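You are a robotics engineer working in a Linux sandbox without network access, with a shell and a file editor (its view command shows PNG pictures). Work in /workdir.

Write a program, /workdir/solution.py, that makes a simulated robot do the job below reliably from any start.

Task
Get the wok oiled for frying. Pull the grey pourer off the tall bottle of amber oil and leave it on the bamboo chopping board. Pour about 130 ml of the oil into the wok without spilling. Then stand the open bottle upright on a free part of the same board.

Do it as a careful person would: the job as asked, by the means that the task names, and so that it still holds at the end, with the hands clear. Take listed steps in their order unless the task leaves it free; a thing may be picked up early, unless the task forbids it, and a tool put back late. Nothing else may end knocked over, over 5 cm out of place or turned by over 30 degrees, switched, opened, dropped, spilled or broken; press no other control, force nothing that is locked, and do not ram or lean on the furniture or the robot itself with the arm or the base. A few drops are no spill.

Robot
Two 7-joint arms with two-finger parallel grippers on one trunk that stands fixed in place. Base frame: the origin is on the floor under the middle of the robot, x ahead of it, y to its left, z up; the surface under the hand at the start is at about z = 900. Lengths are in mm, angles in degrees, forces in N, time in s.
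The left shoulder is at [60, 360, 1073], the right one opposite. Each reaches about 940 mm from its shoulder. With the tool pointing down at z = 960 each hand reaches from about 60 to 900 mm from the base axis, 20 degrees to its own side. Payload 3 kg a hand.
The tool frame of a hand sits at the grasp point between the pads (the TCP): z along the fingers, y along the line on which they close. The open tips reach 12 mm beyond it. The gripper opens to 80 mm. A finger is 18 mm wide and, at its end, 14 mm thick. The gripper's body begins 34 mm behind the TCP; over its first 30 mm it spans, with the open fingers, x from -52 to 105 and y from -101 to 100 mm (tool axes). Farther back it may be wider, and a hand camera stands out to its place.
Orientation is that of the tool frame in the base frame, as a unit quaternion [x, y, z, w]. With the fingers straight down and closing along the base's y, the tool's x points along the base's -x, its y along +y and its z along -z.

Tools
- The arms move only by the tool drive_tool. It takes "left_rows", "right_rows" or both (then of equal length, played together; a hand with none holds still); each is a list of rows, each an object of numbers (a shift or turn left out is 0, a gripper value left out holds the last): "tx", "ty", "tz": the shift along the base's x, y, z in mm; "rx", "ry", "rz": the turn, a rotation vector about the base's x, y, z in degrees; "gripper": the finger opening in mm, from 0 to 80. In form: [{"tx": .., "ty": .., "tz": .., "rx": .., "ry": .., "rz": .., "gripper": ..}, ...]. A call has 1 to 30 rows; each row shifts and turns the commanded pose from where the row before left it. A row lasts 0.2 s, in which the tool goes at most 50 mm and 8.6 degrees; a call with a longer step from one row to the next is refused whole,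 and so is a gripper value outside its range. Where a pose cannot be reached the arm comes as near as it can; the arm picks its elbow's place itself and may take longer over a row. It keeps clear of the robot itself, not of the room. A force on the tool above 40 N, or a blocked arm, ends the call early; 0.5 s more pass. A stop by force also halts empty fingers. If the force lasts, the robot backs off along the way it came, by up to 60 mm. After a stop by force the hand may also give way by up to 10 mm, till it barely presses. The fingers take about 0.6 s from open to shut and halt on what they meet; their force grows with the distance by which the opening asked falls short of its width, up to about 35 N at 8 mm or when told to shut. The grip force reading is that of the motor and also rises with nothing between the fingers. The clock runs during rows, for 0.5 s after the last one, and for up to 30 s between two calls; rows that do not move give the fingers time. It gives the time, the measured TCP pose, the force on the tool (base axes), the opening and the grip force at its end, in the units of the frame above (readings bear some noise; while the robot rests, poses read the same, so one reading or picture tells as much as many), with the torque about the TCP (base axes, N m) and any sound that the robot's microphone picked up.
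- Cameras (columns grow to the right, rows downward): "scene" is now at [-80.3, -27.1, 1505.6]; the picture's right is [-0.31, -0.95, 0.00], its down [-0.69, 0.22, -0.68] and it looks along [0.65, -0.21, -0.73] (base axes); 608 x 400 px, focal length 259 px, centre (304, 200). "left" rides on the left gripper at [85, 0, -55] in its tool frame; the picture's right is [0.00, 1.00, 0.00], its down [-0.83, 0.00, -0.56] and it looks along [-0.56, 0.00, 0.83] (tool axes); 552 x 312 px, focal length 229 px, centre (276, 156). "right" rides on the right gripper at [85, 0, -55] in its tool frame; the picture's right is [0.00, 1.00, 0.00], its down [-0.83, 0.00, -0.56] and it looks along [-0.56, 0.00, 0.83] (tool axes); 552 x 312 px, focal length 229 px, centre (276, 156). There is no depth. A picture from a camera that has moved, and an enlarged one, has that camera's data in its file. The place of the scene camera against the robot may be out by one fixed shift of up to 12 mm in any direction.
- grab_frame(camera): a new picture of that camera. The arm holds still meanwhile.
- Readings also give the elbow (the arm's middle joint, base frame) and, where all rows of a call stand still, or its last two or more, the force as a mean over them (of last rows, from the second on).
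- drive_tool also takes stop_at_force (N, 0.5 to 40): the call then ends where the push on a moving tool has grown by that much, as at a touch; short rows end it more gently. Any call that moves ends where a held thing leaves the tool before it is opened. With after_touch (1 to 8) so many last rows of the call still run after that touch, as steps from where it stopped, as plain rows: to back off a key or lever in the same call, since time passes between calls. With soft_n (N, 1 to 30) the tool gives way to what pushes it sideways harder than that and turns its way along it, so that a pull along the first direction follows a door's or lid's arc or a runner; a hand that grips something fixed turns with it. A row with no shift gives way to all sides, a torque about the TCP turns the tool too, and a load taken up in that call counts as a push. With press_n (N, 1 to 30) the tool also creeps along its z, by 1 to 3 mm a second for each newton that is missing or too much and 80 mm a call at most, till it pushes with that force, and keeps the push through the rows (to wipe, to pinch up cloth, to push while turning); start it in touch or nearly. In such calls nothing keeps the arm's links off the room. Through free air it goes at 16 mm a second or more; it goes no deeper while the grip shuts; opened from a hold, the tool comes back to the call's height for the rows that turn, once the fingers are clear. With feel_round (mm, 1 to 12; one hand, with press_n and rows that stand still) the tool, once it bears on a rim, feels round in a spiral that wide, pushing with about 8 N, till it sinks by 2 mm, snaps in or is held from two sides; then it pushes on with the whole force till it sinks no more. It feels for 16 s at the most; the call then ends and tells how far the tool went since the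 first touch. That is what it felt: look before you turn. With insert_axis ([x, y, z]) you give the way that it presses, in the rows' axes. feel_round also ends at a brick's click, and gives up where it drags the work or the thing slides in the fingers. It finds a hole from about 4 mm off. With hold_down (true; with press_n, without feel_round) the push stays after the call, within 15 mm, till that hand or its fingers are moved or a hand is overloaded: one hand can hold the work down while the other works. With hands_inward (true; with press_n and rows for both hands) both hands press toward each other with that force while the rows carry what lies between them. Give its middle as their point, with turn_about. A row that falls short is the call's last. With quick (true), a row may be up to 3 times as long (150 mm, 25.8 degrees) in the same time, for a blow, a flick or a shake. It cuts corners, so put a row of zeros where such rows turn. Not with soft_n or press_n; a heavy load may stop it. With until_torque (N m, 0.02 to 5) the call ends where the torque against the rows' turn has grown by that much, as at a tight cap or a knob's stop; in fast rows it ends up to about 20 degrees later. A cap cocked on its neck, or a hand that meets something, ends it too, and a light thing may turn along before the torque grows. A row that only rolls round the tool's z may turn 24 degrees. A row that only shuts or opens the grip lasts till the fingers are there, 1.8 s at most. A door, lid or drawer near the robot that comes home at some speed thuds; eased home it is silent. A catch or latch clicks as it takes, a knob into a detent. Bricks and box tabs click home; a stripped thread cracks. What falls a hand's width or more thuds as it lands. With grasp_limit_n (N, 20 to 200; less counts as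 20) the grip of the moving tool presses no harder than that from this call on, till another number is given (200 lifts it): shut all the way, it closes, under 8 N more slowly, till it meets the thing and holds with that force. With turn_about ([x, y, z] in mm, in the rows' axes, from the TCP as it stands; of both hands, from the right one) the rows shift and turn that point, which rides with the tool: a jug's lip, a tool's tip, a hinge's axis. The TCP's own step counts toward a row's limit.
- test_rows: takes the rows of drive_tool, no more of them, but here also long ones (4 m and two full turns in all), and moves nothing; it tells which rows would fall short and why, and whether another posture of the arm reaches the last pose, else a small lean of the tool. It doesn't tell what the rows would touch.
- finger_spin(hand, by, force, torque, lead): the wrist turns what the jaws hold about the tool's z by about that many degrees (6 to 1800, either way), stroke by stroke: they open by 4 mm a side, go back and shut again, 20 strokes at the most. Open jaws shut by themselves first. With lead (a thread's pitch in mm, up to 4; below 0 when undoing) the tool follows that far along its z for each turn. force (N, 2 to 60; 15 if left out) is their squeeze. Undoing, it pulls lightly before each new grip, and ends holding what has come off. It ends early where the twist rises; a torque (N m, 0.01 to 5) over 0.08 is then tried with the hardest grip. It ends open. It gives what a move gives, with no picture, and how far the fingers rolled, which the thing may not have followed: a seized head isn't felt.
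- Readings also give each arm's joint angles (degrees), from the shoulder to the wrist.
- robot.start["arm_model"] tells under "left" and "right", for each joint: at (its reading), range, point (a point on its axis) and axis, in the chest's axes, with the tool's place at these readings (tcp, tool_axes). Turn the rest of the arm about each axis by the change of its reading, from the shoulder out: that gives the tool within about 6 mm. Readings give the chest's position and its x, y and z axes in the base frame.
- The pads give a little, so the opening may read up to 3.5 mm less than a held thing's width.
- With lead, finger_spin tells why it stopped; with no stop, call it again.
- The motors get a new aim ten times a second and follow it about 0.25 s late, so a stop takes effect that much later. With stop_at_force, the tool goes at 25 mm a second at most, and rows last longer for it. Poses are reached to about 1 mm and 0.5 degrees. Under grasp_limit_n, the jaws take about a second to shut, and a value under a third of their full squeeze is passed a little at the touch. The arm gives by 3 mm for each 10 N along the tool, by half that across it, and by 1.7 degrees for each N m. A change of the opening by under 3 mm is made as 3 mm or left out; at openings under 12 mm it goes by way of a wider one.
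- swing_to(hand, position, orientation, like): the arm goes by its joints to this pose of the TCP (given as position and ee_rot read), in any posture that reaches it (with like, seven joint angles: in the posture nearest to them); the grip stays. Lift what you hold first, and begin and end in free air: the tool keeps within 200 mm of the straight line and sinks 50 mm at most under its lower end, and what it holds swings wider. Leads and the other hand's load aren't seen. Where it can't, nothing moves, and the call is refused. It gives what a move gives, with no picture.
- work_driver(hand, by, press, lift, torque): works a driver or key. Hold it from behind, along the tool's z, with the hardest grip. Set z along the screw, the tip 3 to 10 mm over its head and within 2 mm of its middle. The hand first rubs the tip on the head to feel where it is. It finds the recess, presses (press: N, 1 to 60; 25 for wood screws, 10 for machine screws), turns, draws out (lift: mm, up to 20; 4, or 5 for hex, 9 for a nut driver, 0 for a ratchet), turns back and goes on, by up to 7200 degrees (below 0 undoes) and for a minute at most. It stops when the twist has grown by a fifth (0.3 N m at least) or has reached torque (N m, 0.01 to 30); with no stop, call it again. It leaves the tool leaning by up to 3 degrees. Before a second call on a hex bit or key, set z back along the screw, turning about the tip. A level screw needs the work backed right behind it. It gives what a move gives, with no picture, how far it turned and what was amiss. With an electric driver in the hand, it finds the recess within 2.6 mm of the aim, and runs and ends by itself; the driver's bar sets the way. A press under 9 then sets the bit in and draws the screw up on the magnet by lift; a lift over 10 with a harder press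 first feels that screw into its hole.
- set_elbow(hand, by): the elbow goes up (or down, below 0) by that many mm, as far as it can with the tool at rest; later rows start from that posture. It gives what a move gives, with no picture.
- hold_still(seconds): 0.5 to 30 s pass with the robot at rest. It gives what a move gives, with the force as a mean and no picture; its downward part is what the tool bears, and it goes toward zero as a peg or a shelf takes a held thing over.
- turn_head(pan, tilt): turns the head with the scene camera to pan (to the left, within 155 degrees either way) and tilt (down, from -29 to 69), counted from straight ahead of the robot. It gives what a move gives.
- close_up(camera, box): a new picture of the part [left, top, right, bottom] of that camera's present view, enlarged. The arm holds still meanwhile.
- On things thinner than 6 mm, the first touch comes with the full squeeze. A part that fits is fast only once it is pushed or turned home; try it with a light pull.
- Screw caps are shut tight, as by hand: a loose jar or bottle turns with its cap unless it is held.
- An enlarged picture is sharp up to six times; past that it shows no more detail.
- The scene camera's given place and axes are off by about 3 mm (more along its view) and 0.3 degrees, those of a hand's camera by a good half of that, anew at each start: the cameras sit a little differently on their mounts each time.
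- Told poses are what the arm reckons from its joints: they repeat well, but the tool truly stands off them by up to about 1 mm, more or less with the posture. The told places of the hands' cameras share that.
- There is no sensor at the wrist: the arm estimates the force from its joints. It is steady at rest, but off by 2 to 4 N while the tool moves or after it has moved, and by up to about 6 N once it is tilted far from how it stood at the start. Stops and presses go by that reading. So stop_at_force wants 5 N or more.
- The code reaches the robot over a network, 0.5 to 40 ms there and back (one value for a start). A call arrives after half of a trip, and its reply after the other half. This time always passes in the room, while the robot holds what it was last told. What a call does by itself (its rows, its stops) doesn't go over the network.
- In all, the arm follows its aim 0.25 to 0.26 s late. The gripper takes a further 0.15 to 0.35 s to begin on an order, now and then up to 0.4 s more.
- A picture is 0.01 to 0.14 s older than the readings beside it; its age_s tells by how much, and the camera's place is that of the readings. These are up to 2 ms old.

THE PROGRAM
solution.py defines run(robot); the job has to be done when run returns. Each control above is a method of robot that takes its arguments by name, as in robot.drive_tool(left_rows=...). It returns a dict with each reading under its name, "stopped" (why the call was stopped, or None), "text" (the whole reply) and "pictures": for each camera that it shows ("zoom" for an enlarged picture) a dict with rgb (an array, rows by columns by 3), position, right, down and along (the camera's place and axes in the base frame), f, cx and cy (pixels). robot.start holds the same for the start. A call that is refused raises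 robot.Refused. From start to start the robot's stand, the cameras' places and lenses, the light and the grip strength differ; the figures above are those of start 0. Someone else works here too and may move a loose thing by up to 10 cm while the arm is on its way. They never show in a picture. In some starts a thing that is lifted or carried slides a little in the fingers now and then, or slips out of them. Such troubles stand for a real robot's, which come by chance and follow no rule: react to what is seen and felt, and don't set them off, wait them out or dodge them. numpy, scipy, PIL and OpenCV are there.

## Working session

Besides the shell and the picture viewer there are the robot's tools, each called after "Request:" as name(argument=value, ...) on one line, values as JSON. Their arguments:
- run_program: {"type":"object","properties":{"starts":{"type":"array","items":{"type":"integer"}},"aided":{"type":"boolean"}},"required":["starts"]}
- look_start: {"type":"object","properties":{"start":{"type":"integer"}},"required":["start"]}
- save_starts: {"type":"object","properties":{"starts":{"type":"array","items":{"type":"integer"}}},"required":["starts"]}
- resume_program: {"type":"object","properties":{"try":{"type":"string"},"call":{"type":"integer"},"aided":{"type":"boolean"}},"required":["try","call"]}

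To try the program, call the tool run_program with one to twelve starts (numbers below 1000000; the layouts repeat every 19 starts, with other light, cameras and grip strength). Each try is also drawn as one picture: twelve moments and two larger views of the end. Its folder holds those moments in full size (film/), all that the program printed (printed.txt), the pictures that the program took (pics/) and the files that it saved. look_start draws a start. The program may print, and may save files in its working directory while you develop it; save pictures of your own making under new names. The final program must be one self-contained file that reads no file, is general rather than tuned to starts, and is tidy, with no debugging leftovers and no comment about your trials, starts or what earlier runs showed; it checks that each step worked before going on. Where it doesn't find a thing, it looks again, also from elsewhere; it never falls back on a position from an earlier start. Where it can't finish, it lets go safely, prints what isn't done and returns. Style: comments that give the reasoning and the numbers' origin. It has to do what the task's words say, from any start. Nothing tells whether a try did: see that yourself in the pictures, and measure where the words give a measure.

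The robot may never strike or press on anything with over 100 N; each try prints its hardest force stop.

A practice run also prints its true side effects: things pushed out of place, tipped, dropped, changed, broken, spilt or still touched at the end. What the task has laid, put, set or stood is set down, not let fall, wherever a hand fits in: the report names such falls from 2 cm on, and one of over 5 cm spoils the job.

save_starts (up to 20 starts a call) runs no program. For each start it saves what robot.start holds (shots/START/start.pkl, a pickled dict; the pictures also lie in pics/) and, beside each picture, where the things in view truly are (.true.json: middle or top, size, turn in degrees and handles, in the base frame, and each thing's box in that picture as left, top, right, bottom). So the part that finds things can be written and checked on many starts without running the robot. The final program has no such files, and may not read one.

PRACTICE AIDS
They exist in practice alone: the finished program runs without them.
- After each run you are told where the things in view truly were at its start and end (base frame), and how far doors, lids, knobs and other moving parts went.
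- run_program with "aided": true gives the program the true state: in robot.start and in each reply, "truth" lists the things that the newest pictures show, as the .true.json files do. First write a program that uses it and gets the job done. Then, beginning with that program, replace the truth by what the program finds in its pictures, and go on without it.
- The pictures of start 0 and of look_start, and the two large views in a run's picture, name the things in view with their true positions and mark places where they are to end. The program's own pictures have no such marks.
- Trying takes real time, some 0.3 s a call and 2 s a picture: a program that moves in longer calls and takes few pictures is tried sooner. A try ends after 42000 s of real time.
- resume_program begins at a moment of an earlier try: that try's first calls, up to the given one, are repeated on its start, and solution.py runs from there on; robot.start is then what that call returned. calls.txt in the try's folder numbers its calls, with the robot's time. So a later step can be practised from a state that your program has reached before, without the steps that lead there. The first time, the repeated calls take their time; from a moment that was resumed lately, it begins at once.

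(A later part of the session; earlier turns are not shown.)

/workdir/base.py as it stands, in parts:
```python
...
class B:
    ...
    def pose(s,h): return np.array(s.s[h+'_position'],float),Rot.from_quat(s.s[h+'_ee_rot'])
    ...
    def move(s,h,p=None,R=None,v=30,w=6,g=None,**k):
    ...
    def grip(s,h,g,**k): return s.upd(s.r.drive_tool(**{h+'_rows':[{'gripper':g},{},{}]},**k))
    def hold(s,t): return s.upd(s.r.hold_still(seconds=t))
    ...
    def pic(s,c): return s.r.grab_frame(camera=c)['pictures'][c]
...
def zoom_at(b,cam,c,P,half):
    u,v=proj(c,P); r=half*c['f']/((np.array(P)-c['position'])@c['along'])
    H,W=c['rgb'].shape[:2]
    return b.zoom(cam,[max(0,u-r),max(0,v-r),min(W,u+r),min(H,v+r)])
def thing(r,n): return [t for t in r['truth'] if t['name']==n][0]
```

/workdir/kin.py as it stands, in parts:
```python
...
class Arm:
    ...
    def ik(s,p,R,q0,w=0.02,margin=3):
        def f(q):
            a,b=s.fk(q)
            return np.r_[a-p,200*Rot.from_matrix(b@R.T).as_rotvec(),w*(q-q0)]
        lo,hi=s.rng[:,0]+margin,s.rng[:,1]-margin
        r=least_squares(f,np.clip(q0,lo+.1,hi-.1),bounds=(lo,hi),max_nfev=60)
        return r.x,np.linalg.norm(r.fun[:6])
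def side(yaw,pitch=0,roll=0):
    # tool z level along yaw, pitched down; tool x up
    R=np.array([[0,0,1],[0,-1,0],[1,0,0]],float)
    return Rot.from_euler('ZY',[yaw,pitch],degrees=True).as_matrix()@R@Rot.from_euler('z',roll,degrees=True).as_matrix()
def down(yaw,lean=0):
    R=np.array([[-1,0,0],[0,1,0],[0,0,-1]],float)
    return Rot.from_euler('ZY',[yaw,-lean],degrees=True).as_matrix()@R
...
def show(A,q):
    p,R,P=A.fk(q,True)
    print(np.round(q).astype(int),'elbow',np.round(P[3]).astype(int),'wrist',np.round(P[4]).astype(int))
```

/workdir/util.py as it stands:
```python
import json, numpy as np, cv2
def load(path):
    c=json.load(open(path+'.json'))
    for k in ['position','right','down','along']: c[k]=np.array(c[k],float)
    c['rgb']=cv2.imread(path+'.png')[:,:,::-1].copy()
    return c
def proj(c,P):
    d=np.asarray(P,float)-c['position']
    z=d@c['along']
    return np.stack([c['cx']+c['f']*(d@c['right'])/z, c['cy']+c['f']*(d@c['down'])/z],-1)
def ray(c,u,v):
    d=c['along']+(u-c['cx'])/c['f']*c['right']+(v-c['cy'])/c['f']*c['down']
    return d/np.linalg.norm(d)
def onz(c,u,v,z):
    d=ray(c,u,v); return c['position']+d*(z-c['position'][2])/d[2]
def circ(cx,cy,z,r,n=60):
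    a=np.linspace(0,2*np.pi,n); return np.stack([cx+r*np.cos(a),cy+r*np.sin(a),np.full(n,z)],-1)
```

Request:
run_program(starts=[0], aided=true)

```text
start 0: the program ran to its end; ended at 24 s after 23 calls; force stops 0; side effects: oil bottle is still touched; picture: runs/003_start0/film.png
truly, at the start (base frame, mm): oil bottle middle [840.0, -50.0, 1013.0], turned -90.0 degrees; wok middle [490.0, -421.0, 1016.0], turned -148.0 degrees; bamboo chopping board middle [780.0, 260.0, 909.0], turned -90.0 degrees; pourer lid middle [840.0, -55.0, 1156.0], turned to -0.0 degrees (shut 0.0, open 75.0); oil pourer middle [840.0, -50.0, 1140.0], turned -90.0 degrees; dial middle [660.0, -115.0, 948.0], turned to 0.0 degrees (shut 0.0, open 355.0); kitchen timer middle [660.0, -115.0, 917.0], turned -90.0 degrees; bottle cap middle [880.0, -135.0, 1053.0], turned -100.0 degrees
truly, at the end (base frame, mm): oil bottle middle [840.0, -51.0, 1033.0], turned -90.0 degrees; wok middle [490.0, -421.0, 1016.0], turned -148.0 degrees; bamboo chopping board middle [780.0, 260.0, 909.0], turned -90.0 degrees; bottle cap middle [880.0, -135.0, 1053.0], turned -100.0 degrees; soy sauce bottle middle [880.0, -135.0, 979.0], turned -100.0 degrees; oil pourer middle [841.0, -51.0, 1160.0], turned -90.0 degrees; pourer lid middle [841.0, -56.0, 1176.0], turned to -0.0 degrees (shut 0.0, open 75.0); teaspoon middle [745.0, -80.0, 907.0], turned -86.0 degrees; wooden spatula middle [775.0, -205.0, 906.0], turned 1.0 degrees; dial middle [660.0, -115.0, 948.0], turned to 0.0 degrees (shut 0.0, open 355.0); dip dish middle [660.0, -25.0, 920.0], turned -90.0 degrees; kitchen timer middle [660.0, -115.0, 917.0], turned -90.0 degrees; salt pot middle [1040.0, -50.0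, 927.0], turned -90.0 degrees; onion piece middle [870.0, 164.0, 956.0], turned -10.0 degrees; onion piece middle [856.0, 170.0, 952.0], turned -39.0 degrees; onion ring middle [873.0, 187.0, 956.0], turned -90.0 degrees
truly, parts that move: pourer lid turns from 0 (shut) to 75 (open) degrees: -0 at the start, -0 to -0 on the way, -0 at the end; dial turns from 0 (shut) to 355 (open) degrees: 0 at the start, 0 to 0 on the way, 0 at the end
 1.7 left [450.3, 380.4, 1329.5] F [0.0, -1.1, -1.7] T [-0.14, 0.05, 0.01] g 80.1 0.0 [6, -26, -7, 107, -3, 99, 0]
 6.5 right [609.8, -49.8, 1199.4] F [1.8, -1.1, 2.9] T [-0.11, 0.41, 0.2] g 80.1 0.1 [25, -6, 10, 125, -120, 41, -48]
 7.7 right [640.7, -50.0, 1120.2] F [-0.3, -1.1, 4.8] T [-0.01, 0.55, 0.06] g 80.1 0.0 [24, 4, 10, 124, -129, 46, -38]
 9.1 right [739.7, -51.1, 1120.1] F [-1.0, 0.2, 3.4] T [-0.07, 0.5, -0.01] g 80.1 0.1 [21, 18, 8, 106, -132, 40, -41]
 10.2 right [739.5, -49.2, 1040.2] F [0.6, -0.7, 3.4] T [-0.01, 0.41, 0.13] g 80.1 0.0 [22, 25, 8, 107, -138, 47, -33]
 11.2 right [780.5, -50.2, 1015.3] F [0.4, -1.9, 2.1] T [-0.08, 0.21, 0.25] g 80.1 0.0 [22, 32, 5, 98, -139, 45, -32]
 13.1 right [838.7, -49.9, 1009.6] F [0.7, -1.1, 1.9] T [-0.15, 0.28, 0.2] g 80.1 0.1 [21, 42, 5, 83, -139, 39, -36]
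open 15.7 right [838.7, -50.2, 1009.4] F [0.54, -1.13, 2.39] T [-0.15, 0.32, 0.22] g 80.1 0.1 [21, 42, 5, 83, -139, 39, -36]
grip 17.2 right [838.5, -49.8, 1009.5] F [0.15, -1.19, 2.32] T [-0.11, 0.37, 0.27] g 63.6 35.3 [21, 42, 5, 83, -139, 39, -36]
grip 19.7 right [838.5, -49.9, 1009.5] F [-0.06, -1.24, 2.23] T [-0.17, 0.3, 0.28] g 63.6 34.5 [21, 42, 5, 83, -139, 39, -36]
 21.0 right [839.0, -50.1, 1029.2] F [0.6, -1.4, -2.6] T [-0.06, 0.19, 0.16] g 63.6 35.2 [21, 40, 5, 83, -138, 38, -37]
lift 23.6 right [839.0, -49.9, 1029.2] F [0.47, -1.43, -2.63] T [-0.06, 0.2, 0.17] g 63.6 34.9 [21, 40, 5, 83, -138, 38, -37]
```

```bash
cd /workdir; cat > sheet.py <<'E'
import sys,glob,cv2,numpy as np
def sheet(files,cols=3,out='pics/a.png',scale=1):
    ims=[cv2.imread(f) for f in files]
    ims=[cv2.resize(i,None,fx=scale,fy=scale,interpolation=cv2.INTER_AREA) for i in ims]
    H=max(i.shape[0] for i in ims); W=max(i.shape[1] for i in ims)
    o=[]
    for f,i in zip(files,ims):
        i=np.pad(i,((0,H-i.shape[0]),(0,W-i.shape[1]),(0,0))); cv2.putText(i,'/'.join(f.split('/')[-3::2])[:-4],(3,12),0,.45,(0,255,255),1); o.append(i)
    while len(o)%cols: o.append(np.zeros_like(o[0]))
    cv2.imwrite(out,np.vstack([np.hstack(o[k:k+cols]) for k in range(0,len(o),cols)]))
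if __name__=='__main__':
    sheet(sys.argv[3:],int(sys.argv[1]),scale=float(sys.argv[2]))
E
python3 sheet.py 3 1 $(ls runs/003_start0/pics/*.png | grep -v 000_)
```

```text
(no output)
```

View /workdir/pics/a.png

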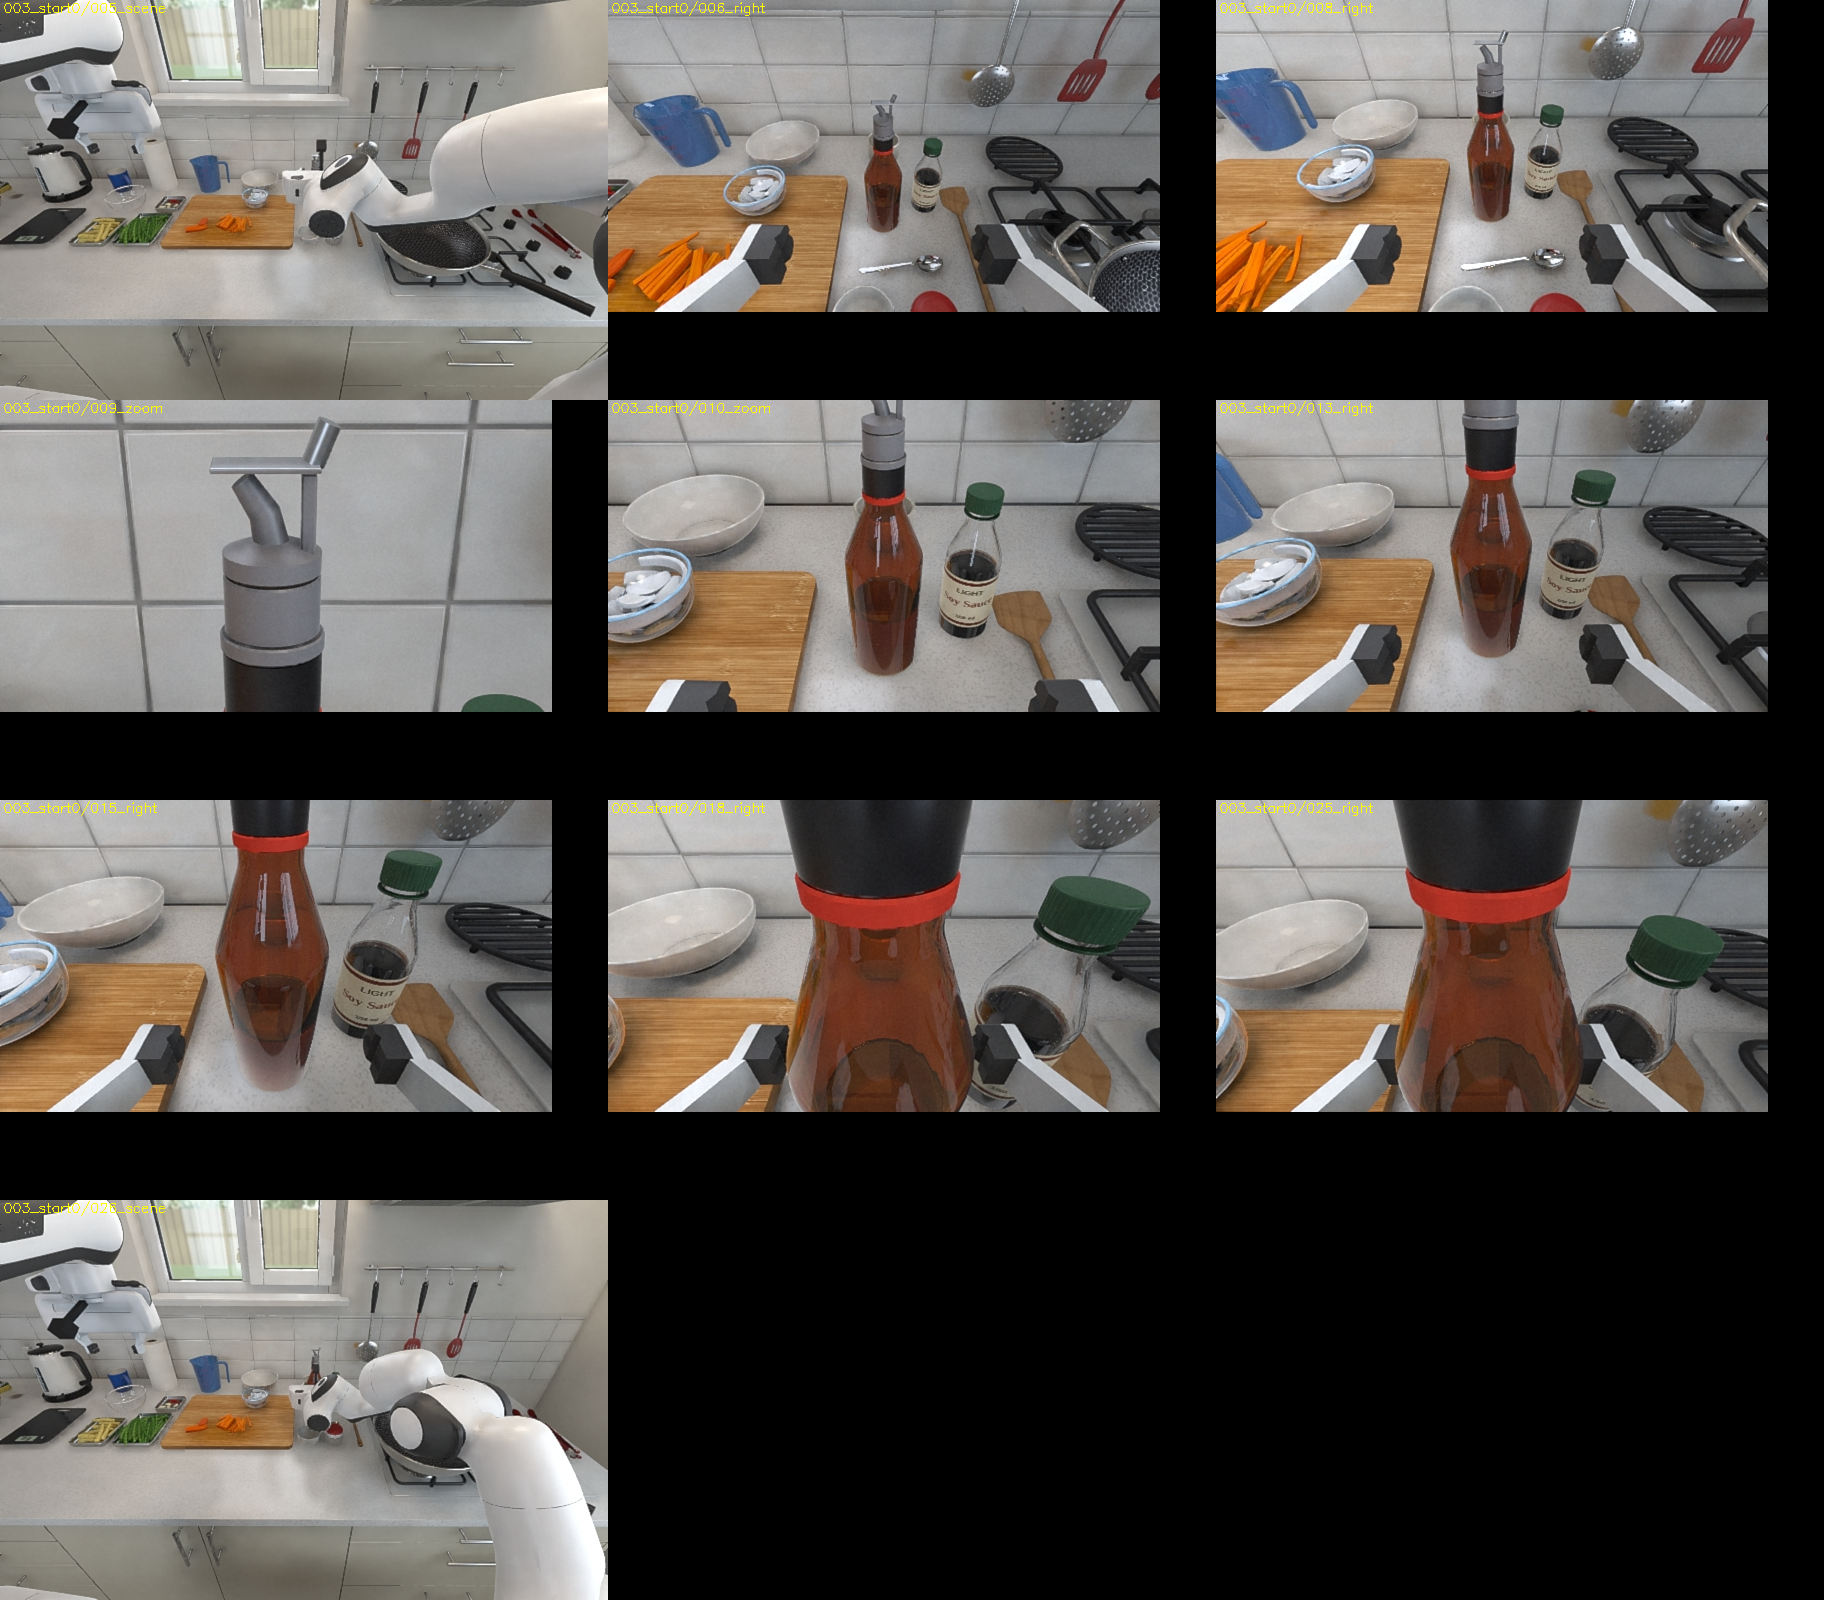

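```bash
cd /workdir; python3 -c "
from util import *
out=[]
for n,k,rings in [('009_zoom',3,[(1153,14),(1133,14),(1127,14),(1110,15),(1105,15)]),('013_right',3,[(1105,15),(1082,15.5),(1078,15.5),(1070,14.5),(1030,32),(980,30),(903,32)])]:
    c=load('runs/003_start0/pics/'+n)
    im=cv2.resize(c['rgb'][:,:,::-1],None,fx=k,fy=k,interpolation=cv2.INTER_CUBIC)
    for z,r in rings:
        p=proj(c,circ(840,-50,z,r))*k
        cv2.polylines(im,[p.astype(np.int32)],True,(0,255,0),1); cv2.putText(im,str(z),tuple(p[45].astype(int)+[20,0]),0,.5,(255,0,0))
    out.append(im[:,550:1150])
cv2.imwrite('pics/a.png',np.hstack(out))
"
```

```text
(no output)
```

View /workdir/pics/a.png

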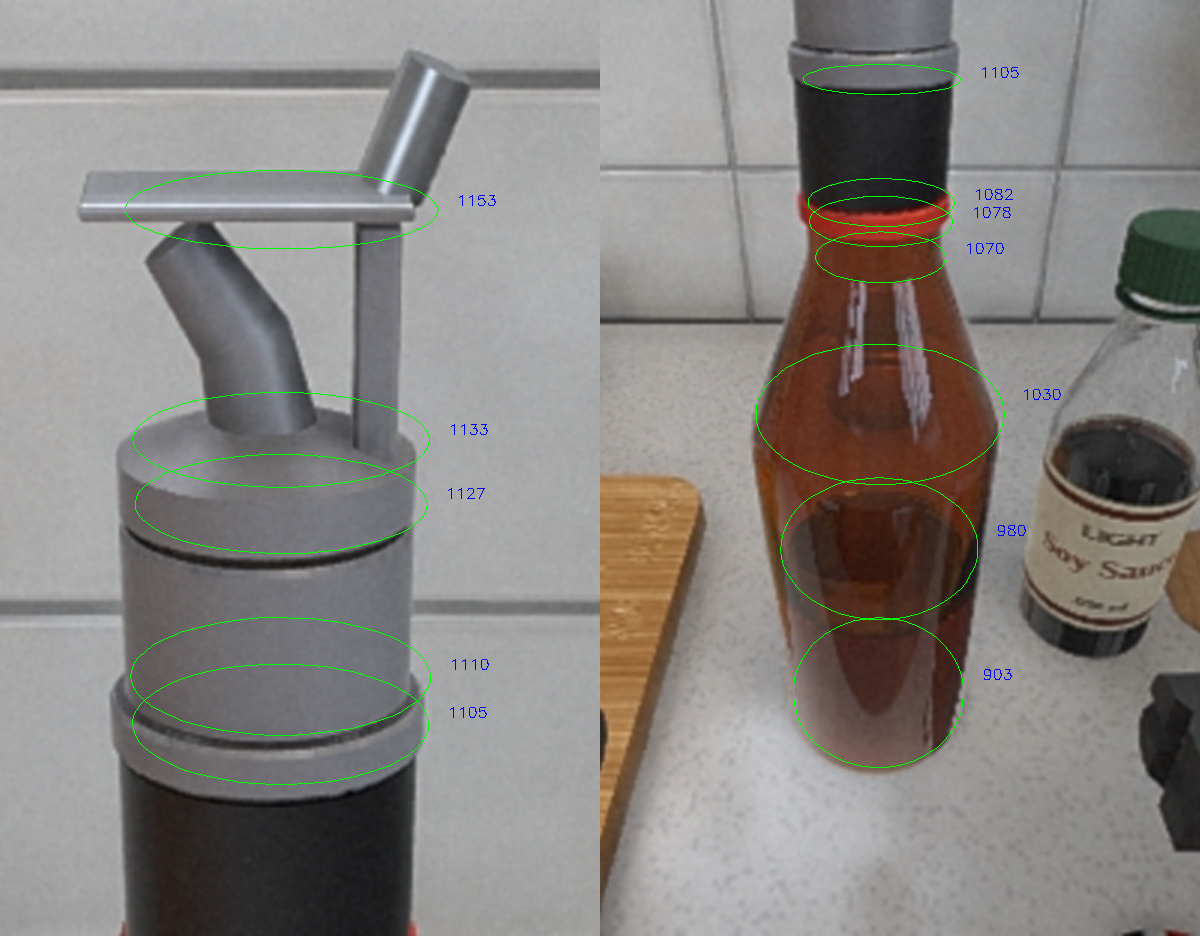

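```bash
cd /workdir; python3 -c "
from kin import *
Rr=Arm('right');L=Arm('left')
def best(A,p,R,q0):
    q,e=A.ik(np.array(p,float),R,np.array(q0,float),w=0.02); print(np.round(p),round(e,1),end=' '); show(A,q); return q
q0=[21,42,5,83,-139,39,-36]
print('station')
for b in [(560,0),(520,50),(500,100),(600,50),(650,150),(700,200),(690,250)]:
  for yaw in [0,15,25]:
    print(yaw,end=' ');best(Rr,[*b,1015],side(yaw,5),q0)
print('left')
for b in [(560,0),(520,50),(600,50),(640,0)]:
    best(L,[*b,1150],down(-90),[15,0,10,90,0,100,-60])
print('pour')
for w in [(560,-390),(510,-290)]:
 for yaw in [-30,-10,10,30]:
  for s in [1,-1]:
   q=q0
   print('yaw',yaw,'roll',s)
   for roll in [0,60,100]:
    R=side(yaw,5,s*roll); mouth=np.array([*w,1090 if roll>50 else 1230]); 
    q=best(Rr,mouth-R@[118,0,-10],R,q)
" | cut -c1-130 | head -130
```

```text
station
0 [ 560    0 1015] 0.0 [  32   11   14  133 -126   63  -31] elbow [ 167 -268 1368] wrist [ 360  -45 1108]
15 [ 560    0 1015] 0.0 [  29    8   13  135 -146   54  -21] elbow [ 161 -284 1374] wrist [ 376  -82 1115]
25 [ 560    0 1015] 1.7 [  57    8  -18  136 -161   49   -9] elbow [ 147 -274 1376] wrist [ 385  -95 1120]
0 [ 520   50 1015] 0.0 [  37   13   18  131 -119   68  -34] elbow [ 163 -251 1363] wrist [ 320    1 1106]
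15 [ 520   50 1015] 0.0 [  33    9   17  135 -138   58  -26] elbow [ 155 -270 1372] wrist [ 337  -39 1112]
25 [ 520   50 1015] 0.0 [  30    8   16  136 -153   52  -18] elbow [ 154 -279 1375] wrist [ 351  -59 1116]
0 [ 500  100 1015] 0.0 [  40   18   20  125 -115   72  -37] elbow [ 170 -229 1351] wrist [ 300   46 1103]
15 [ 500  100 1015] 0.0 [  37   13   19  130 -132   60  -30] elbow [ 163 -250 1363] wrist [ 319    6 1109]
25 [ 500  100 1015] 0.0 [  34   11   18  132 -146   54  -23] elbow [ 161 -261 1367] wrist [ 334  -16 1114]
0 [ 600   50 1015] 0.0 [  34   20   14  120 -124   62  -36] elbow [ 201 -242 1343] wrist [ 400   -1 1104]
15 [ 600   50 1015] 0.0 [  30   17   13  123 -144   52  -26] elbow [ 198 -260 1351] wrist [ 417  -38 1112]
25 [ 600   50 1015] 0.0 [  26   16   14  123 -160   47  -17] elbow [ 200 -269 1354] wrist [ 431  -57 1117]
0 [ 650  150 1015] 0.0 [  37   36   15   96 -120   62  -46] elbow [ 246 -192 1282] wrist [ 449   87 1094]
15 [ 650  150 1015] 0.0 [  34   33   13  100 -138   49  -36] elbow [ 247 -212 1296] wrist [ 470   48 1104]
25 [ 650  150 1015] 0.0 [  30   32   15  100 -152   42  -28] elbow [ 252 -224 1299] wrist [ 487   28 1110]
0 [ 700  200 1015] 0.0 [  38   49   15   75 -119   59  -55] elbow [ 275 -164 1222] wrist [ 498  128 1084]
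15 [ 700  200 1015] 0.0 [  35   45   13   80 -134   44  -45] elbow [ 278 -183 1240] wrist [ 522   88 1096]
25 [ 700  200 1015] 0.0 [  33   44   13   80 -148   35  -35] elbow [ 284 -194 1243] wrist [ 540   69 1105]
0 [ 690  250 1015] 0.0 [  41   56   18   63 -117   60  -61] elbow [ 274 -139 1182] wrist [ 487  173 1075]
15 [ 690  250 1015] 0.0 [  38   51   14   70 -129   44  -51] elbow [ 279 -160 1209] wrist [ 513  131 1088]
25 [ 690  250 1015] 0.0 [  37   50   13   70 -141   34  -43] elbow [ 285 -170 1214] wrist [ 533  111 1098]
left
[ 560    0 1150] 0.0 [ 22  10  15  94  -3  76 -52] elbow [ 177  289 1370] wrist [ 490   54 1357]
[ 520   50 1150] 0.0 [ 19  -1  14 108   0  73 -56] elbow [ 122  316 1391] wrist [ 447   99 1357]
[ 600   50 1150] 0.0 [ 19  11  12  92  -2  76 -59] elbow [ 188  298 1367] wrist [ 525   96 1357]
[ 640    0 1150] 0.0 [ 23  24  12  74  -5  82 -56] elbow [ 240  265 1328] wrist [ 567   50 1357]
pour
yaw -30 roll 1
[ 560. -390. 1112.] 0.0 [   7  -21   -2  153 -130   49  -35] elbow [  23 -368 1397] wrist [ 361 -334 1201]
[ 615. -304. 1030.] 0.0 [  14    1    5  143 -123   63   31] elbow [ 144 -333 1388] wrist [ 421 -242 1125]
[ 628. -295. 1110.] 0.0 [  14   -6    3  139 -118   56   60] elbow [ 104 -344 1396] wrist [ 426 -244 1195]
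yaw -30 roll -1
[ 560. -390. 1112.] 0.0 [   7  -21   -2  153 -130   49  -35] elbow [  23 -368 1397] wrist [ 361 -334 1201]
[ 513. -481. 1030.] 0.0 [  -6  -18   -3  162 -153   53  -76] elbow [  43 -362 1399] wrist [ 329 -402 1133]
[ 512. -497. 1110.] 0.0 [ -18  -28    4  158 -153   37 -119] elbow [ -12 -331 1390] wrist [ 326 -421 1211]
yaw -10 roll 1
[ 560. -390. 1112.] 0.3 [  42  -33  -46  154 -161   41  -37] elbow [   8 -488 1369] wrist [ 353 -407 1200]
[ 582. -290. 1030.] 0.0 [  90  -39  -81  155 -158   70   12] elbow [ 142 -550 1326] wrist [ 373 -319 1107]
[ 592. -278. 1110.] 0.0 [  89  -58  -73  153 -153   71   31] elbow [ 136 -616 1261] wrist [ 377 -323 1159]
yaw -10 roll -1
[ 560. -390. 1112.] 0.3 [  42  -33  -46  154 -161   41  -37] elbow [   8 -488 1369] wrist [ 353 -407 1200]
[ 547. -491. 1030.] 29.6 [  56  -96  -93  153 -161   40 -171] elbow [ -46 -667 1035] wrist [ 328 -548 1054]
[ 551. -506. 1110.] 1.8 [  57  -94  -84  152 -161   41 -206] elbow [ -41 -670 1059] wrist [ 331 -554 1106]
yaw 10 roll 1
[ 560. -390. 1112.] 0.1 [  68  -87  -84  150 -161   29 -101] elbow [  17 -683 1098] wrist [ 370 -511 1113]
[ 547. -289. 1030.] 32.8 [  78  -96  -92  157 -161   46  -50] elbow [  74 -684 1036] wrist [ 361 -417 1061]
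[ 551. -274. 1110.] 4.8 [  82  -85  -80  157 -161   49    5] elbow [  95 -682 1113] wrist [ 363 -396 1126]
yaw 10 roll -1
[ 560. -390. 1112.] 0.1 [  68  -87  -84  150 -161   29 -101] elbow [  17 -683 1098] wrist [ 370 -511 1113]
[ 582. -490. 1030.] 6.2 [  65  -96  -97  137 -161   13 -177] elbow [   5 -679 1030] wrist [ 390 -607 1015]
[ 592. -502. 1110.] 0.0 [  67  -82  -87  133 -161   10 -200] elbow [  14 -680 1121] wrist [ 402 -624 1112]
yaw 30 roll 1
[ 560. -390. 1112.] 0.0 [  73  -79  -87  136 -161   -2  -99] elbow [  47 -680 1137] wrist [ 424 -569 1116]
[ 513. -299. 1030.] 7.8 [  72  -96 -100  152 -161   15  -60] elbow [  39 -682 1026] wrist [ 371 -474 1014]
[ 512. -283. 1110.] 0.0 [  74  -96  -88  155 -150   22  -21] elbow [  53 -685 1042] wrist [ 368 -454 1082]
yaw 30 roll -1
[ 560. -390. 1112.] 0.0 [  73  -79  -87  136 -161   -2  -99] elbow [  47 -680 1137] wrist [ 424 -569 1116]
[ 615. -476. 1030.] 0.0 [  81  -86  -99  117 -161  -13 -171] elbow [  90 -685 1082] wrist [ 475 -652 1017]
[ 628. -485. 1110.] 0.0 [  82  -76  -92  112 -161  -16 -199] elbow [ 101 -676 1146] wrist [ 492 -664 1114]
yaw -30 roll 1
[ 510. -290. 1112.] 0.0 [  18  -26    7  159 -110   59  -42] elbow [  -7 -371 1392] wrist [ 306 -241 1194]
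[ 565. -204. 1030.] 0.0 [  23    1   12  144 -108   72   27] elbow [ 131 -311 1388] wrist [ 368 -146 1122]
[ 578. -195. 1110.] 0.0 [  23   -7   10  141 -104   67   56] elbow [  93 -330 1396] wrist [ 374 -148 1190]
yaw -30 roll -1
[ 510. -290. 1112.] 0.0 [  18  -26    7  159 -110   59  -42] elbow [  -7 -371 1392] wrist [ 306 -241 1194]
[ 463. -381. 1030.] 0.0 [ -11  -30   24  171 -128   51  -80] elbow [ -24 -309 1384] wrist [ 276 -307 1131]
[ 462. -397. 1110.] 0.0 [ -23  -46   26  167 -129   30 -124] elbow [ -90 -257 1344] wrist [ 271 -328 1207]
yaw -10 roll 1
[ 510. -290. 1112.] 0.0 [  13  -32    1  161 -141   40  -29] elbow [ -34 -380 1385] wrist [ 306 -297 1207]
[ 532. -190. 1030.] 0.0 [  24   -9    8  154 -130   60   35] elbow [  84 -337 1398] wrist [ 330 -192 1128]
[ 542. -178. 1110.] 0.0 [  27  -17    4  150 -124   51   63] elbow [  43 -362 1399] wrist [ 336 -194 1198]
yaw -10 roll -1
[ 510. -290. 1112.] 0.0 [  13  -32    1  161 -141   40  -29] elbow [ -34 -380 1385] wrist [ 306 -297 1207]
[ 497. -391. 1030.] 13.1 [ -22  -26   26  167 -161   47  -61] elbow [   7 -299 1389] wrist [ 303 -340 1135]
[ 501. -406. 1110.] 0.5 [  41  -53  -54  165 -161   42 -155] elbow [ -65 -559 1300] wrist [ 290 -442 1179]
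yaw 10 roll 1
[ 510. -290. 1112.] 1.3 [  72  -86  -79  164 -161   46  -95] elbow [  38 -684 1110] wrist [ 321 -412 1124]
[ 497. -189. 1030.] 0.3 [  69  -26  -47  164 -161   57   32] elbow [  86 -462 1382] wrist [ 308 -264 1126]
[ 501. -174. 1110.] 0.0 [  74  -42  -50  160 -151   51   50] elbow [  75 -541 1345] wrist [ 315 -275 1184]
yaw 10 roll -1
[ 510. -290. 1112.] 1.3 [  72  -86  -79  164 -161   46  -95] elbow [  38 -684 1110] wrist [ 321 -412 1124]
[ 532. -390. 1030.] 20.0 [  62  -96  -97  154 -161   27 -176] elbow [ -16 -675 1030] wrist [ 343 -514 1034]
[ 542. -402. 1110.] 0.0 [  63  -87  -84  152 -161   26 -201] elbow [  -9 -678 1100] wrist [ 352 -524 1111]
yaw 30 roll 1
[ 510. -290. 1112.] 0.1 [  72  -83  -83  152 -161   15  -98] elbow [  44 -683 1121] wrist [ 374 -469 1117]
[ 463. -199. 1030.] 25.6 [  78  -96  -97  164 -161   33  -55] elbow [  76 -683 1030] wrist [ 329 -383 1043]
[ 462. -183. 1110.] 0.0 [  83  -96  -85  165 -160   40   -8] elbow [ 105 -682 1048] wrist [ 323 -360 1101]
yaw 30 roll -1
[ 510. -290. 1112.] 0.1 [  72  -83  -83  152 -161   15  -98] elbow [  44 -683 1121] wrist [ 374 -469 1117]
[ 565. -376. 1030.] 0.0 [  75  -93  -99  137 -161    3 -177] elbow [  56 -685 1045] wrist [ 423 -549 1009]
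[ 578. -385. 1110.] 0.0 [  76  -80  -87  133 -161   -1 -200] elbow [  68 -681 1134] wrist [ 442 -564 1113]
```

```bash
cd /workdir; cat runs/003_start0/calls.txt | tail -5; cat base.py - > solution.py <<'E'
def run(robot):
    b=B(robot)
    p,R=b.pose('right')
    b.move('right',p+[0,0,50],v=15)
    b.move('right',[540,40,1080],v=25); b.show('right')
    b.move('right',[540,40,1020],v=20); b.show('right')
    b.hold(2); b.show('right')
    b.move('right',[540,40,1000],v=4,stop_at_force=6); b.show('right','touch')
    b.hold(1); b.show('right')
    c=b.pic('right')
    b.move('left',[540,380,1200],down(-90),v=40); b.show('left')
    b.move('left',[540,260,1040],down(-90,45),v=40); b.show('left')
    c=b.pic('left')
    zoom_at(b,'left',c,[540,40,965],75)
    c=b.pic('scene')
    zoom_at(b,'scene',c,[540,40,1010],130)
    b.move('left',[540,260,1220],down(-90),v=40); b.show('left')
    b.move('left',[540,40,1200],down(-90),v=40); b.show('left')
    c=b.pic('left')
    print([ (t['name'],t['centre']) for t in b.s['truth'] if 'oil' in t['name']])
    P=np.array(thing(b.s,'oil pourer')['centre'])
    b.move('left',[P[0],P[1],P[2]+0],v=10,g=50); b.show('left')
    b.hold(1); b.show('left'); b.show('right')
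    c=b.pic('left')
    b.grip('left',0); b.show('left'); b.show('right')
    c=b.pic('left')
    for i in range(6):
        b.move('left',b.pose('left')[0]+[0,0,3],v=1); b.show('left'); b.show('right')
    b.move('left',b.pose('left')[0]+[0,0,30],v=5); b.show('left'); b.show('right')
    c=b.pic('left')
    c=b.pic('scene')
    zoom_at(b,'scene',c,[540,40,1150],60)
E
```

```text
19 19.7 s hold_still
20 21.0 s drive_tool
21 23.6 s hold_still
22 23.6 s grab_frame
23 23.6 s grab_frame
```

Request:
resume_program(try="003_start0", call=21, aided=true)

```text
start 0: the program ran to its end; ended at 59 s after 31 calls; force stops 0; side effects: oil bottle is still touched; oil pourer is still touched; picture: runs/004_start0/film.png
truly, at the start (base frame, mm): oil bottle middle [840.0, -50.0, 1013.0], turned -90.0 degrees; wok middle [490.0, -421.0, 1016.0], turned -148.0 degrees; bamboo chopping board middle [780.0, 260.0, 909.0], turned -90.0 degrees; pourer lid middle [840.0, -55.0, 1156.0], turned to -0.0 degrees (shut 0.0, open 75.0); oil pourer middle [840.0, -50.0, 1140.0], turned -90.0 degrees; dial middle [660.0, -115.0, 948.0], turned to 0.0 degrees (shut 0.0, open 355.0); kitchen timer middle [660.0, -115.0, 917.0], turned -90.0 degrees; bottle cap middle [880.0, -135.0, 1053.0], turned -100.0 degrees
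truly, at the end (base frame, mm): oil bottle middle [542.0, 39.0, 1013.0], turned -90.0 degrees; wok middle [490.0, -421.0, 1016.0], turned -148.0 degrees; bamboo chopping board middle [780.0, 260.0, 909.0], turned -90.0 degrees; oil pourer middle [542.0, 40.0, 1187.0], turned -90.0 degrees; pourer lid middle [542.0, 34.0, 1204.0], turned to -0.0 degrees (shut 0.0, open 75.0); dip dish middle [660.0, -25.0, 920.0], turned -90.0 degrees; dial middle [660.0, -115.0, 948.0], turned to 0.0 degrees (shut 0.0, open 355.0); kitchen timer middle [660.0, -115.0, 917.0], turned -90.0 degrees; carrot stick middle [708.0, 223.0, 929.0], turned 20.0 degrees; carrot stick middle [720.0, 213.0, 920.0], turned 2.0 degrees; carrot stick middle [722.0, 219.0, 920.0], turned -2.0 degrees; teaspoon middle [745.0, -80.0, 907.0], turned -86.0 degrees; carrot stick middle [724.0, 224.0, 925.0], turned -4.0 degrees; carrot stick middle [712.0, 237.0, 924.0], turned -5.0 degrees; carrot stick middle [724.0, 230.0, 925.0], turned -6.0 degrees; carrot stick middle [746.0, 203.0, 920.0], turned 23.0 degrees
truly, parts that move: pourer lid turns from 0 (shut) to 75 (open) degrees: -0 at the start, -0 to -0 on the way, -0 at the end; dial turns from 0 (shut) to 355 (open) degrees: 0 at the start, 0 to 0 on the way, 0 at the end
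 -0.01] g 80.1 0.0 [25, -13, -12, 111, -3, 82, -76]
 44.9 left [540.7, 40.1, 1200.3] F [1.1, -1.6, 0.6] T [0.03, 0.1, 0.03] g 80.1 0.1 [34, 3, 0, 96, 0, 82, -56]
[('oil bottle', [542.0, 40.0, 1013.0]), ('oil pourer', [543.0, 40.0, 1140.0])]
 46.9 left [542.1, 39.9, 1139.5] F [-0.6, -1.9, -0.9] T [0.06, 0.1, 0.05] g 50.0 0.1 [33, 3, 0, 104, 0, 73, -56]
 48.4 left [542.2, 39.9, 1139.7] F [-0.64, -1.92, -1.01] T [0.06, 0.11, 0.04] g 50.0 0.0 [33, 3, 0, 104, 0, 73, -56]
 48.4 right [540.2, 39.8, 1013.7] F [1.21, -1.38, 1.22] T [-0.1, 0.44, 0.21] g 63.6 35.5 [38, 14, 15, 130, -121, 66, -33]
 50.1 left [542.3, 39.9, 1139.7] F [-0.79, -1.92, -0.71] T [0.05, 0.12, 0.06] g 26.5 35.4 [33, 4, 0, 104, 0, 73, -56]
 50.1 right [540.2, 39.8, 1013.6] F [1.25, -1.21, 1.05] T [-0.11, 0.47, 0.18] g 63.6 34.9 [38, 14, 15, 130, -121, 66, -33]
 51.3 left [542.4, 39.8, 1140.6] F [-0.3, -1.7, -6.6] T [0.03, 0.16, 0.04] g 26.5 35.1 [33, 3, 0, 104, 0, 73, -56]
 51.3 right [540.5, 40.0, 1014.8] F [0.1, -1.3, 4.3] T [-0.14, 0.47, 0.19] g 63.6 34.9 [38, 14, 15, 130, -121, 66, -33]
 52.4 left [542.4, 40.1, 1142.1] F [0.0, -1.8, -10.9] T [0.08, 0.19, -0.02] g 26.5 34.6 [33, 3, 0, 104, 0, 73, -56]
 52.4 right [540.3, 40.0, 1016.0] F [-0.8, -1.1, 7.1] T [-0.13, 0.33, 0.16] g 63.6 35.0 [38, 13, 15, 130, -121, 66, -34]
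['heard: pop']
 53.5 left [542.9, 39.9, 1149.1] F [-0.1, -1.2, -2.4] T [-0.05, 0.14, -0.03] g 26.5 35.2 [33, 3, 0, 103, 0, 74, -56]
 53.5 right [540.0, 39.6, 1013.5] F [0.5, -1.2, 1.7] T [-0.09, 0.33, 0.2] g 63.6 34.8 [38, 14, 15, 130, -121, 66, -33]
 54.7 left [542.6, 39.9, 1151.8] F [0.9, -1.3, -2.6] T [-0.07, 0.21, -0.14] g 26.5 35.0 [33, 3, 0, 102, 0, 75, -56]
 54.7 right [540.0, 39.7, 1013.5] F [0.2, -1.1, 0.7] T [-0.09, 0.36, 0.19] g 63.6 35.9 [38, 14, 15, 130, -121, 66, -33]
 55.8 left [542.9, 39.9, 1154.8] F [-0.4, -0.4, -1.4] T [-0.12, 0.17, -0.18] g 26.5 35.8 [33, 3, 0, 102, 0, 75, -56]
 55.8 right [540.1, 39.7, 1013.5] F [0.4, -0.9, 0.3] T [-0.08, 0.36, 0.18] g 63.6 35.2 [38, 14, 15, 130, -121, 66, -33]
 56.9 left [542.3, 39.6, 1157.4] F [0.9, -0.9, -1.5] T [-0.06, 0.38, -0.14] g 26.5 35.4 [33, 3, 0, 102, 0, 76, -56]
 56.9 right [540.1, 39.8, 1013.5] F [0.1, -0.9, 0.3] T [-0.08, 0.38, 0.19] g 63.6 35.1 [38, 14, 15, 130, -121, 66, -33]
 58.7 left [542.0, 40.0, 1187.2] F [0.7, -0.3, -0.4] T [-0.13, 0.25, 0.0] g 26.5 35.1 [33, 3, 1, 98, 0, 80, -56]
 58.7 right [540.2, 39.8, 1013.5] F [0.6, -0.8, -0.1] T [-0.06, 0.35, 0.19] g 63.6 35.1 [38, 14, 15, 130, -121, 66, -33]
```

```bash
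cd /workdir; head -12 runs/004_start0/printed.txt; cat runs/004_start0/calls.txt | tail -8; python3 sheet.py 3 1 $(ls runs/004_start0/pics/*.png | grep -v 000_)
```

```text
 28.2 right [539.5, 39.9, 1080.8] F [0.5, -2.2, -2.3] T [-0.07, 0.33, 0.2] g 63.6 34.5 [37, 6, 14, 130, -117, 61, -40]
 29.5 right [540.7, 39.9, 1020.2] F [0.2, -1.6, -0.8] T [-0.05, 0.55, 0.16] g 63.6 34.7 [38, 13, 14, 130, -121, 66, -34]
 32.0 right [540.9, 39.7, 1020.3] F [0.57, -1.63, -0.87] T [-0.03, 0.56, 0.17] g 63.6 34.8 [37, 13, 14, 130, -121, 66, -34]
STOP stopped in row 4 (right hand): the force on the tool changed by as much as was asked; the commanded pose now lies on the row's line, as far along as the tool got
touch 33.4 right [540.2, 39.9, 1013.8] F [1.4, -1.3, -1.1] T [-0.03, 0.53, 0.18] g 63.6 35.0 [38, 14, 15, 130, -121, 66, -33]
 34.9 right [540.3, 39.8, 1013.9] F [1.36, -1.27, -1.15] T [-0.02, 0.54, 0.18] g 63.6 35.1 [38, 14, 14, 130, -121, 66, -33]
 38.6 left [539.3, 380.2, 1200.8] F [0.5, -1.0, -0.1] T [-0.05, 0.13, 0.23] g 80.1 0.1 [20, -16, -20, 116, -6, 79, -88]
 40.8 left [540.2, 260.5, 1039.0] F [-0.3, -1.0, -3.2] T [-0.23, 0.25, 0.05] g 80.1 0.0 [28, -6, -30, 134, 49, 63, -120]
 43.2 left [540.1, 259.7, 1220.4] F [0.3, -0.2, -2.1] T [-0.18, 0.04, -0.01] g 80.1 0.0 [25, -13, -12, 111, -3, 82, -76]
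 44.9 left [540.7, 40.1, 1200.3] F [1.1, -1.6, 0.6] T [0.03, 0.1, 0.03] g 80.1 0.1 [34, 3, 0, 96, 0, 82, -56]
[('oil bottle', [542.0, 40.0, 1013.0]), ('oil pourer', [543.0, 40.0, 1140.0])]
 46.9 left [542.1, 39.9, 1139.5] F [-0.6, -1.9, -0.9] T [0.06, 0.1, 0.05] g 50.0 0.1 [33, 3, 0, 104, 0, 73, -56]
45 53.5 s drive_tool
46 54.7 s drive_tool
47 55.8 s drive_tool
48 56.9 s drive_tool
49 58.7 s drive_tool
50 58.7 s grab_frame
51 58.7 s grab_frame
52 58.8 s close_up
```

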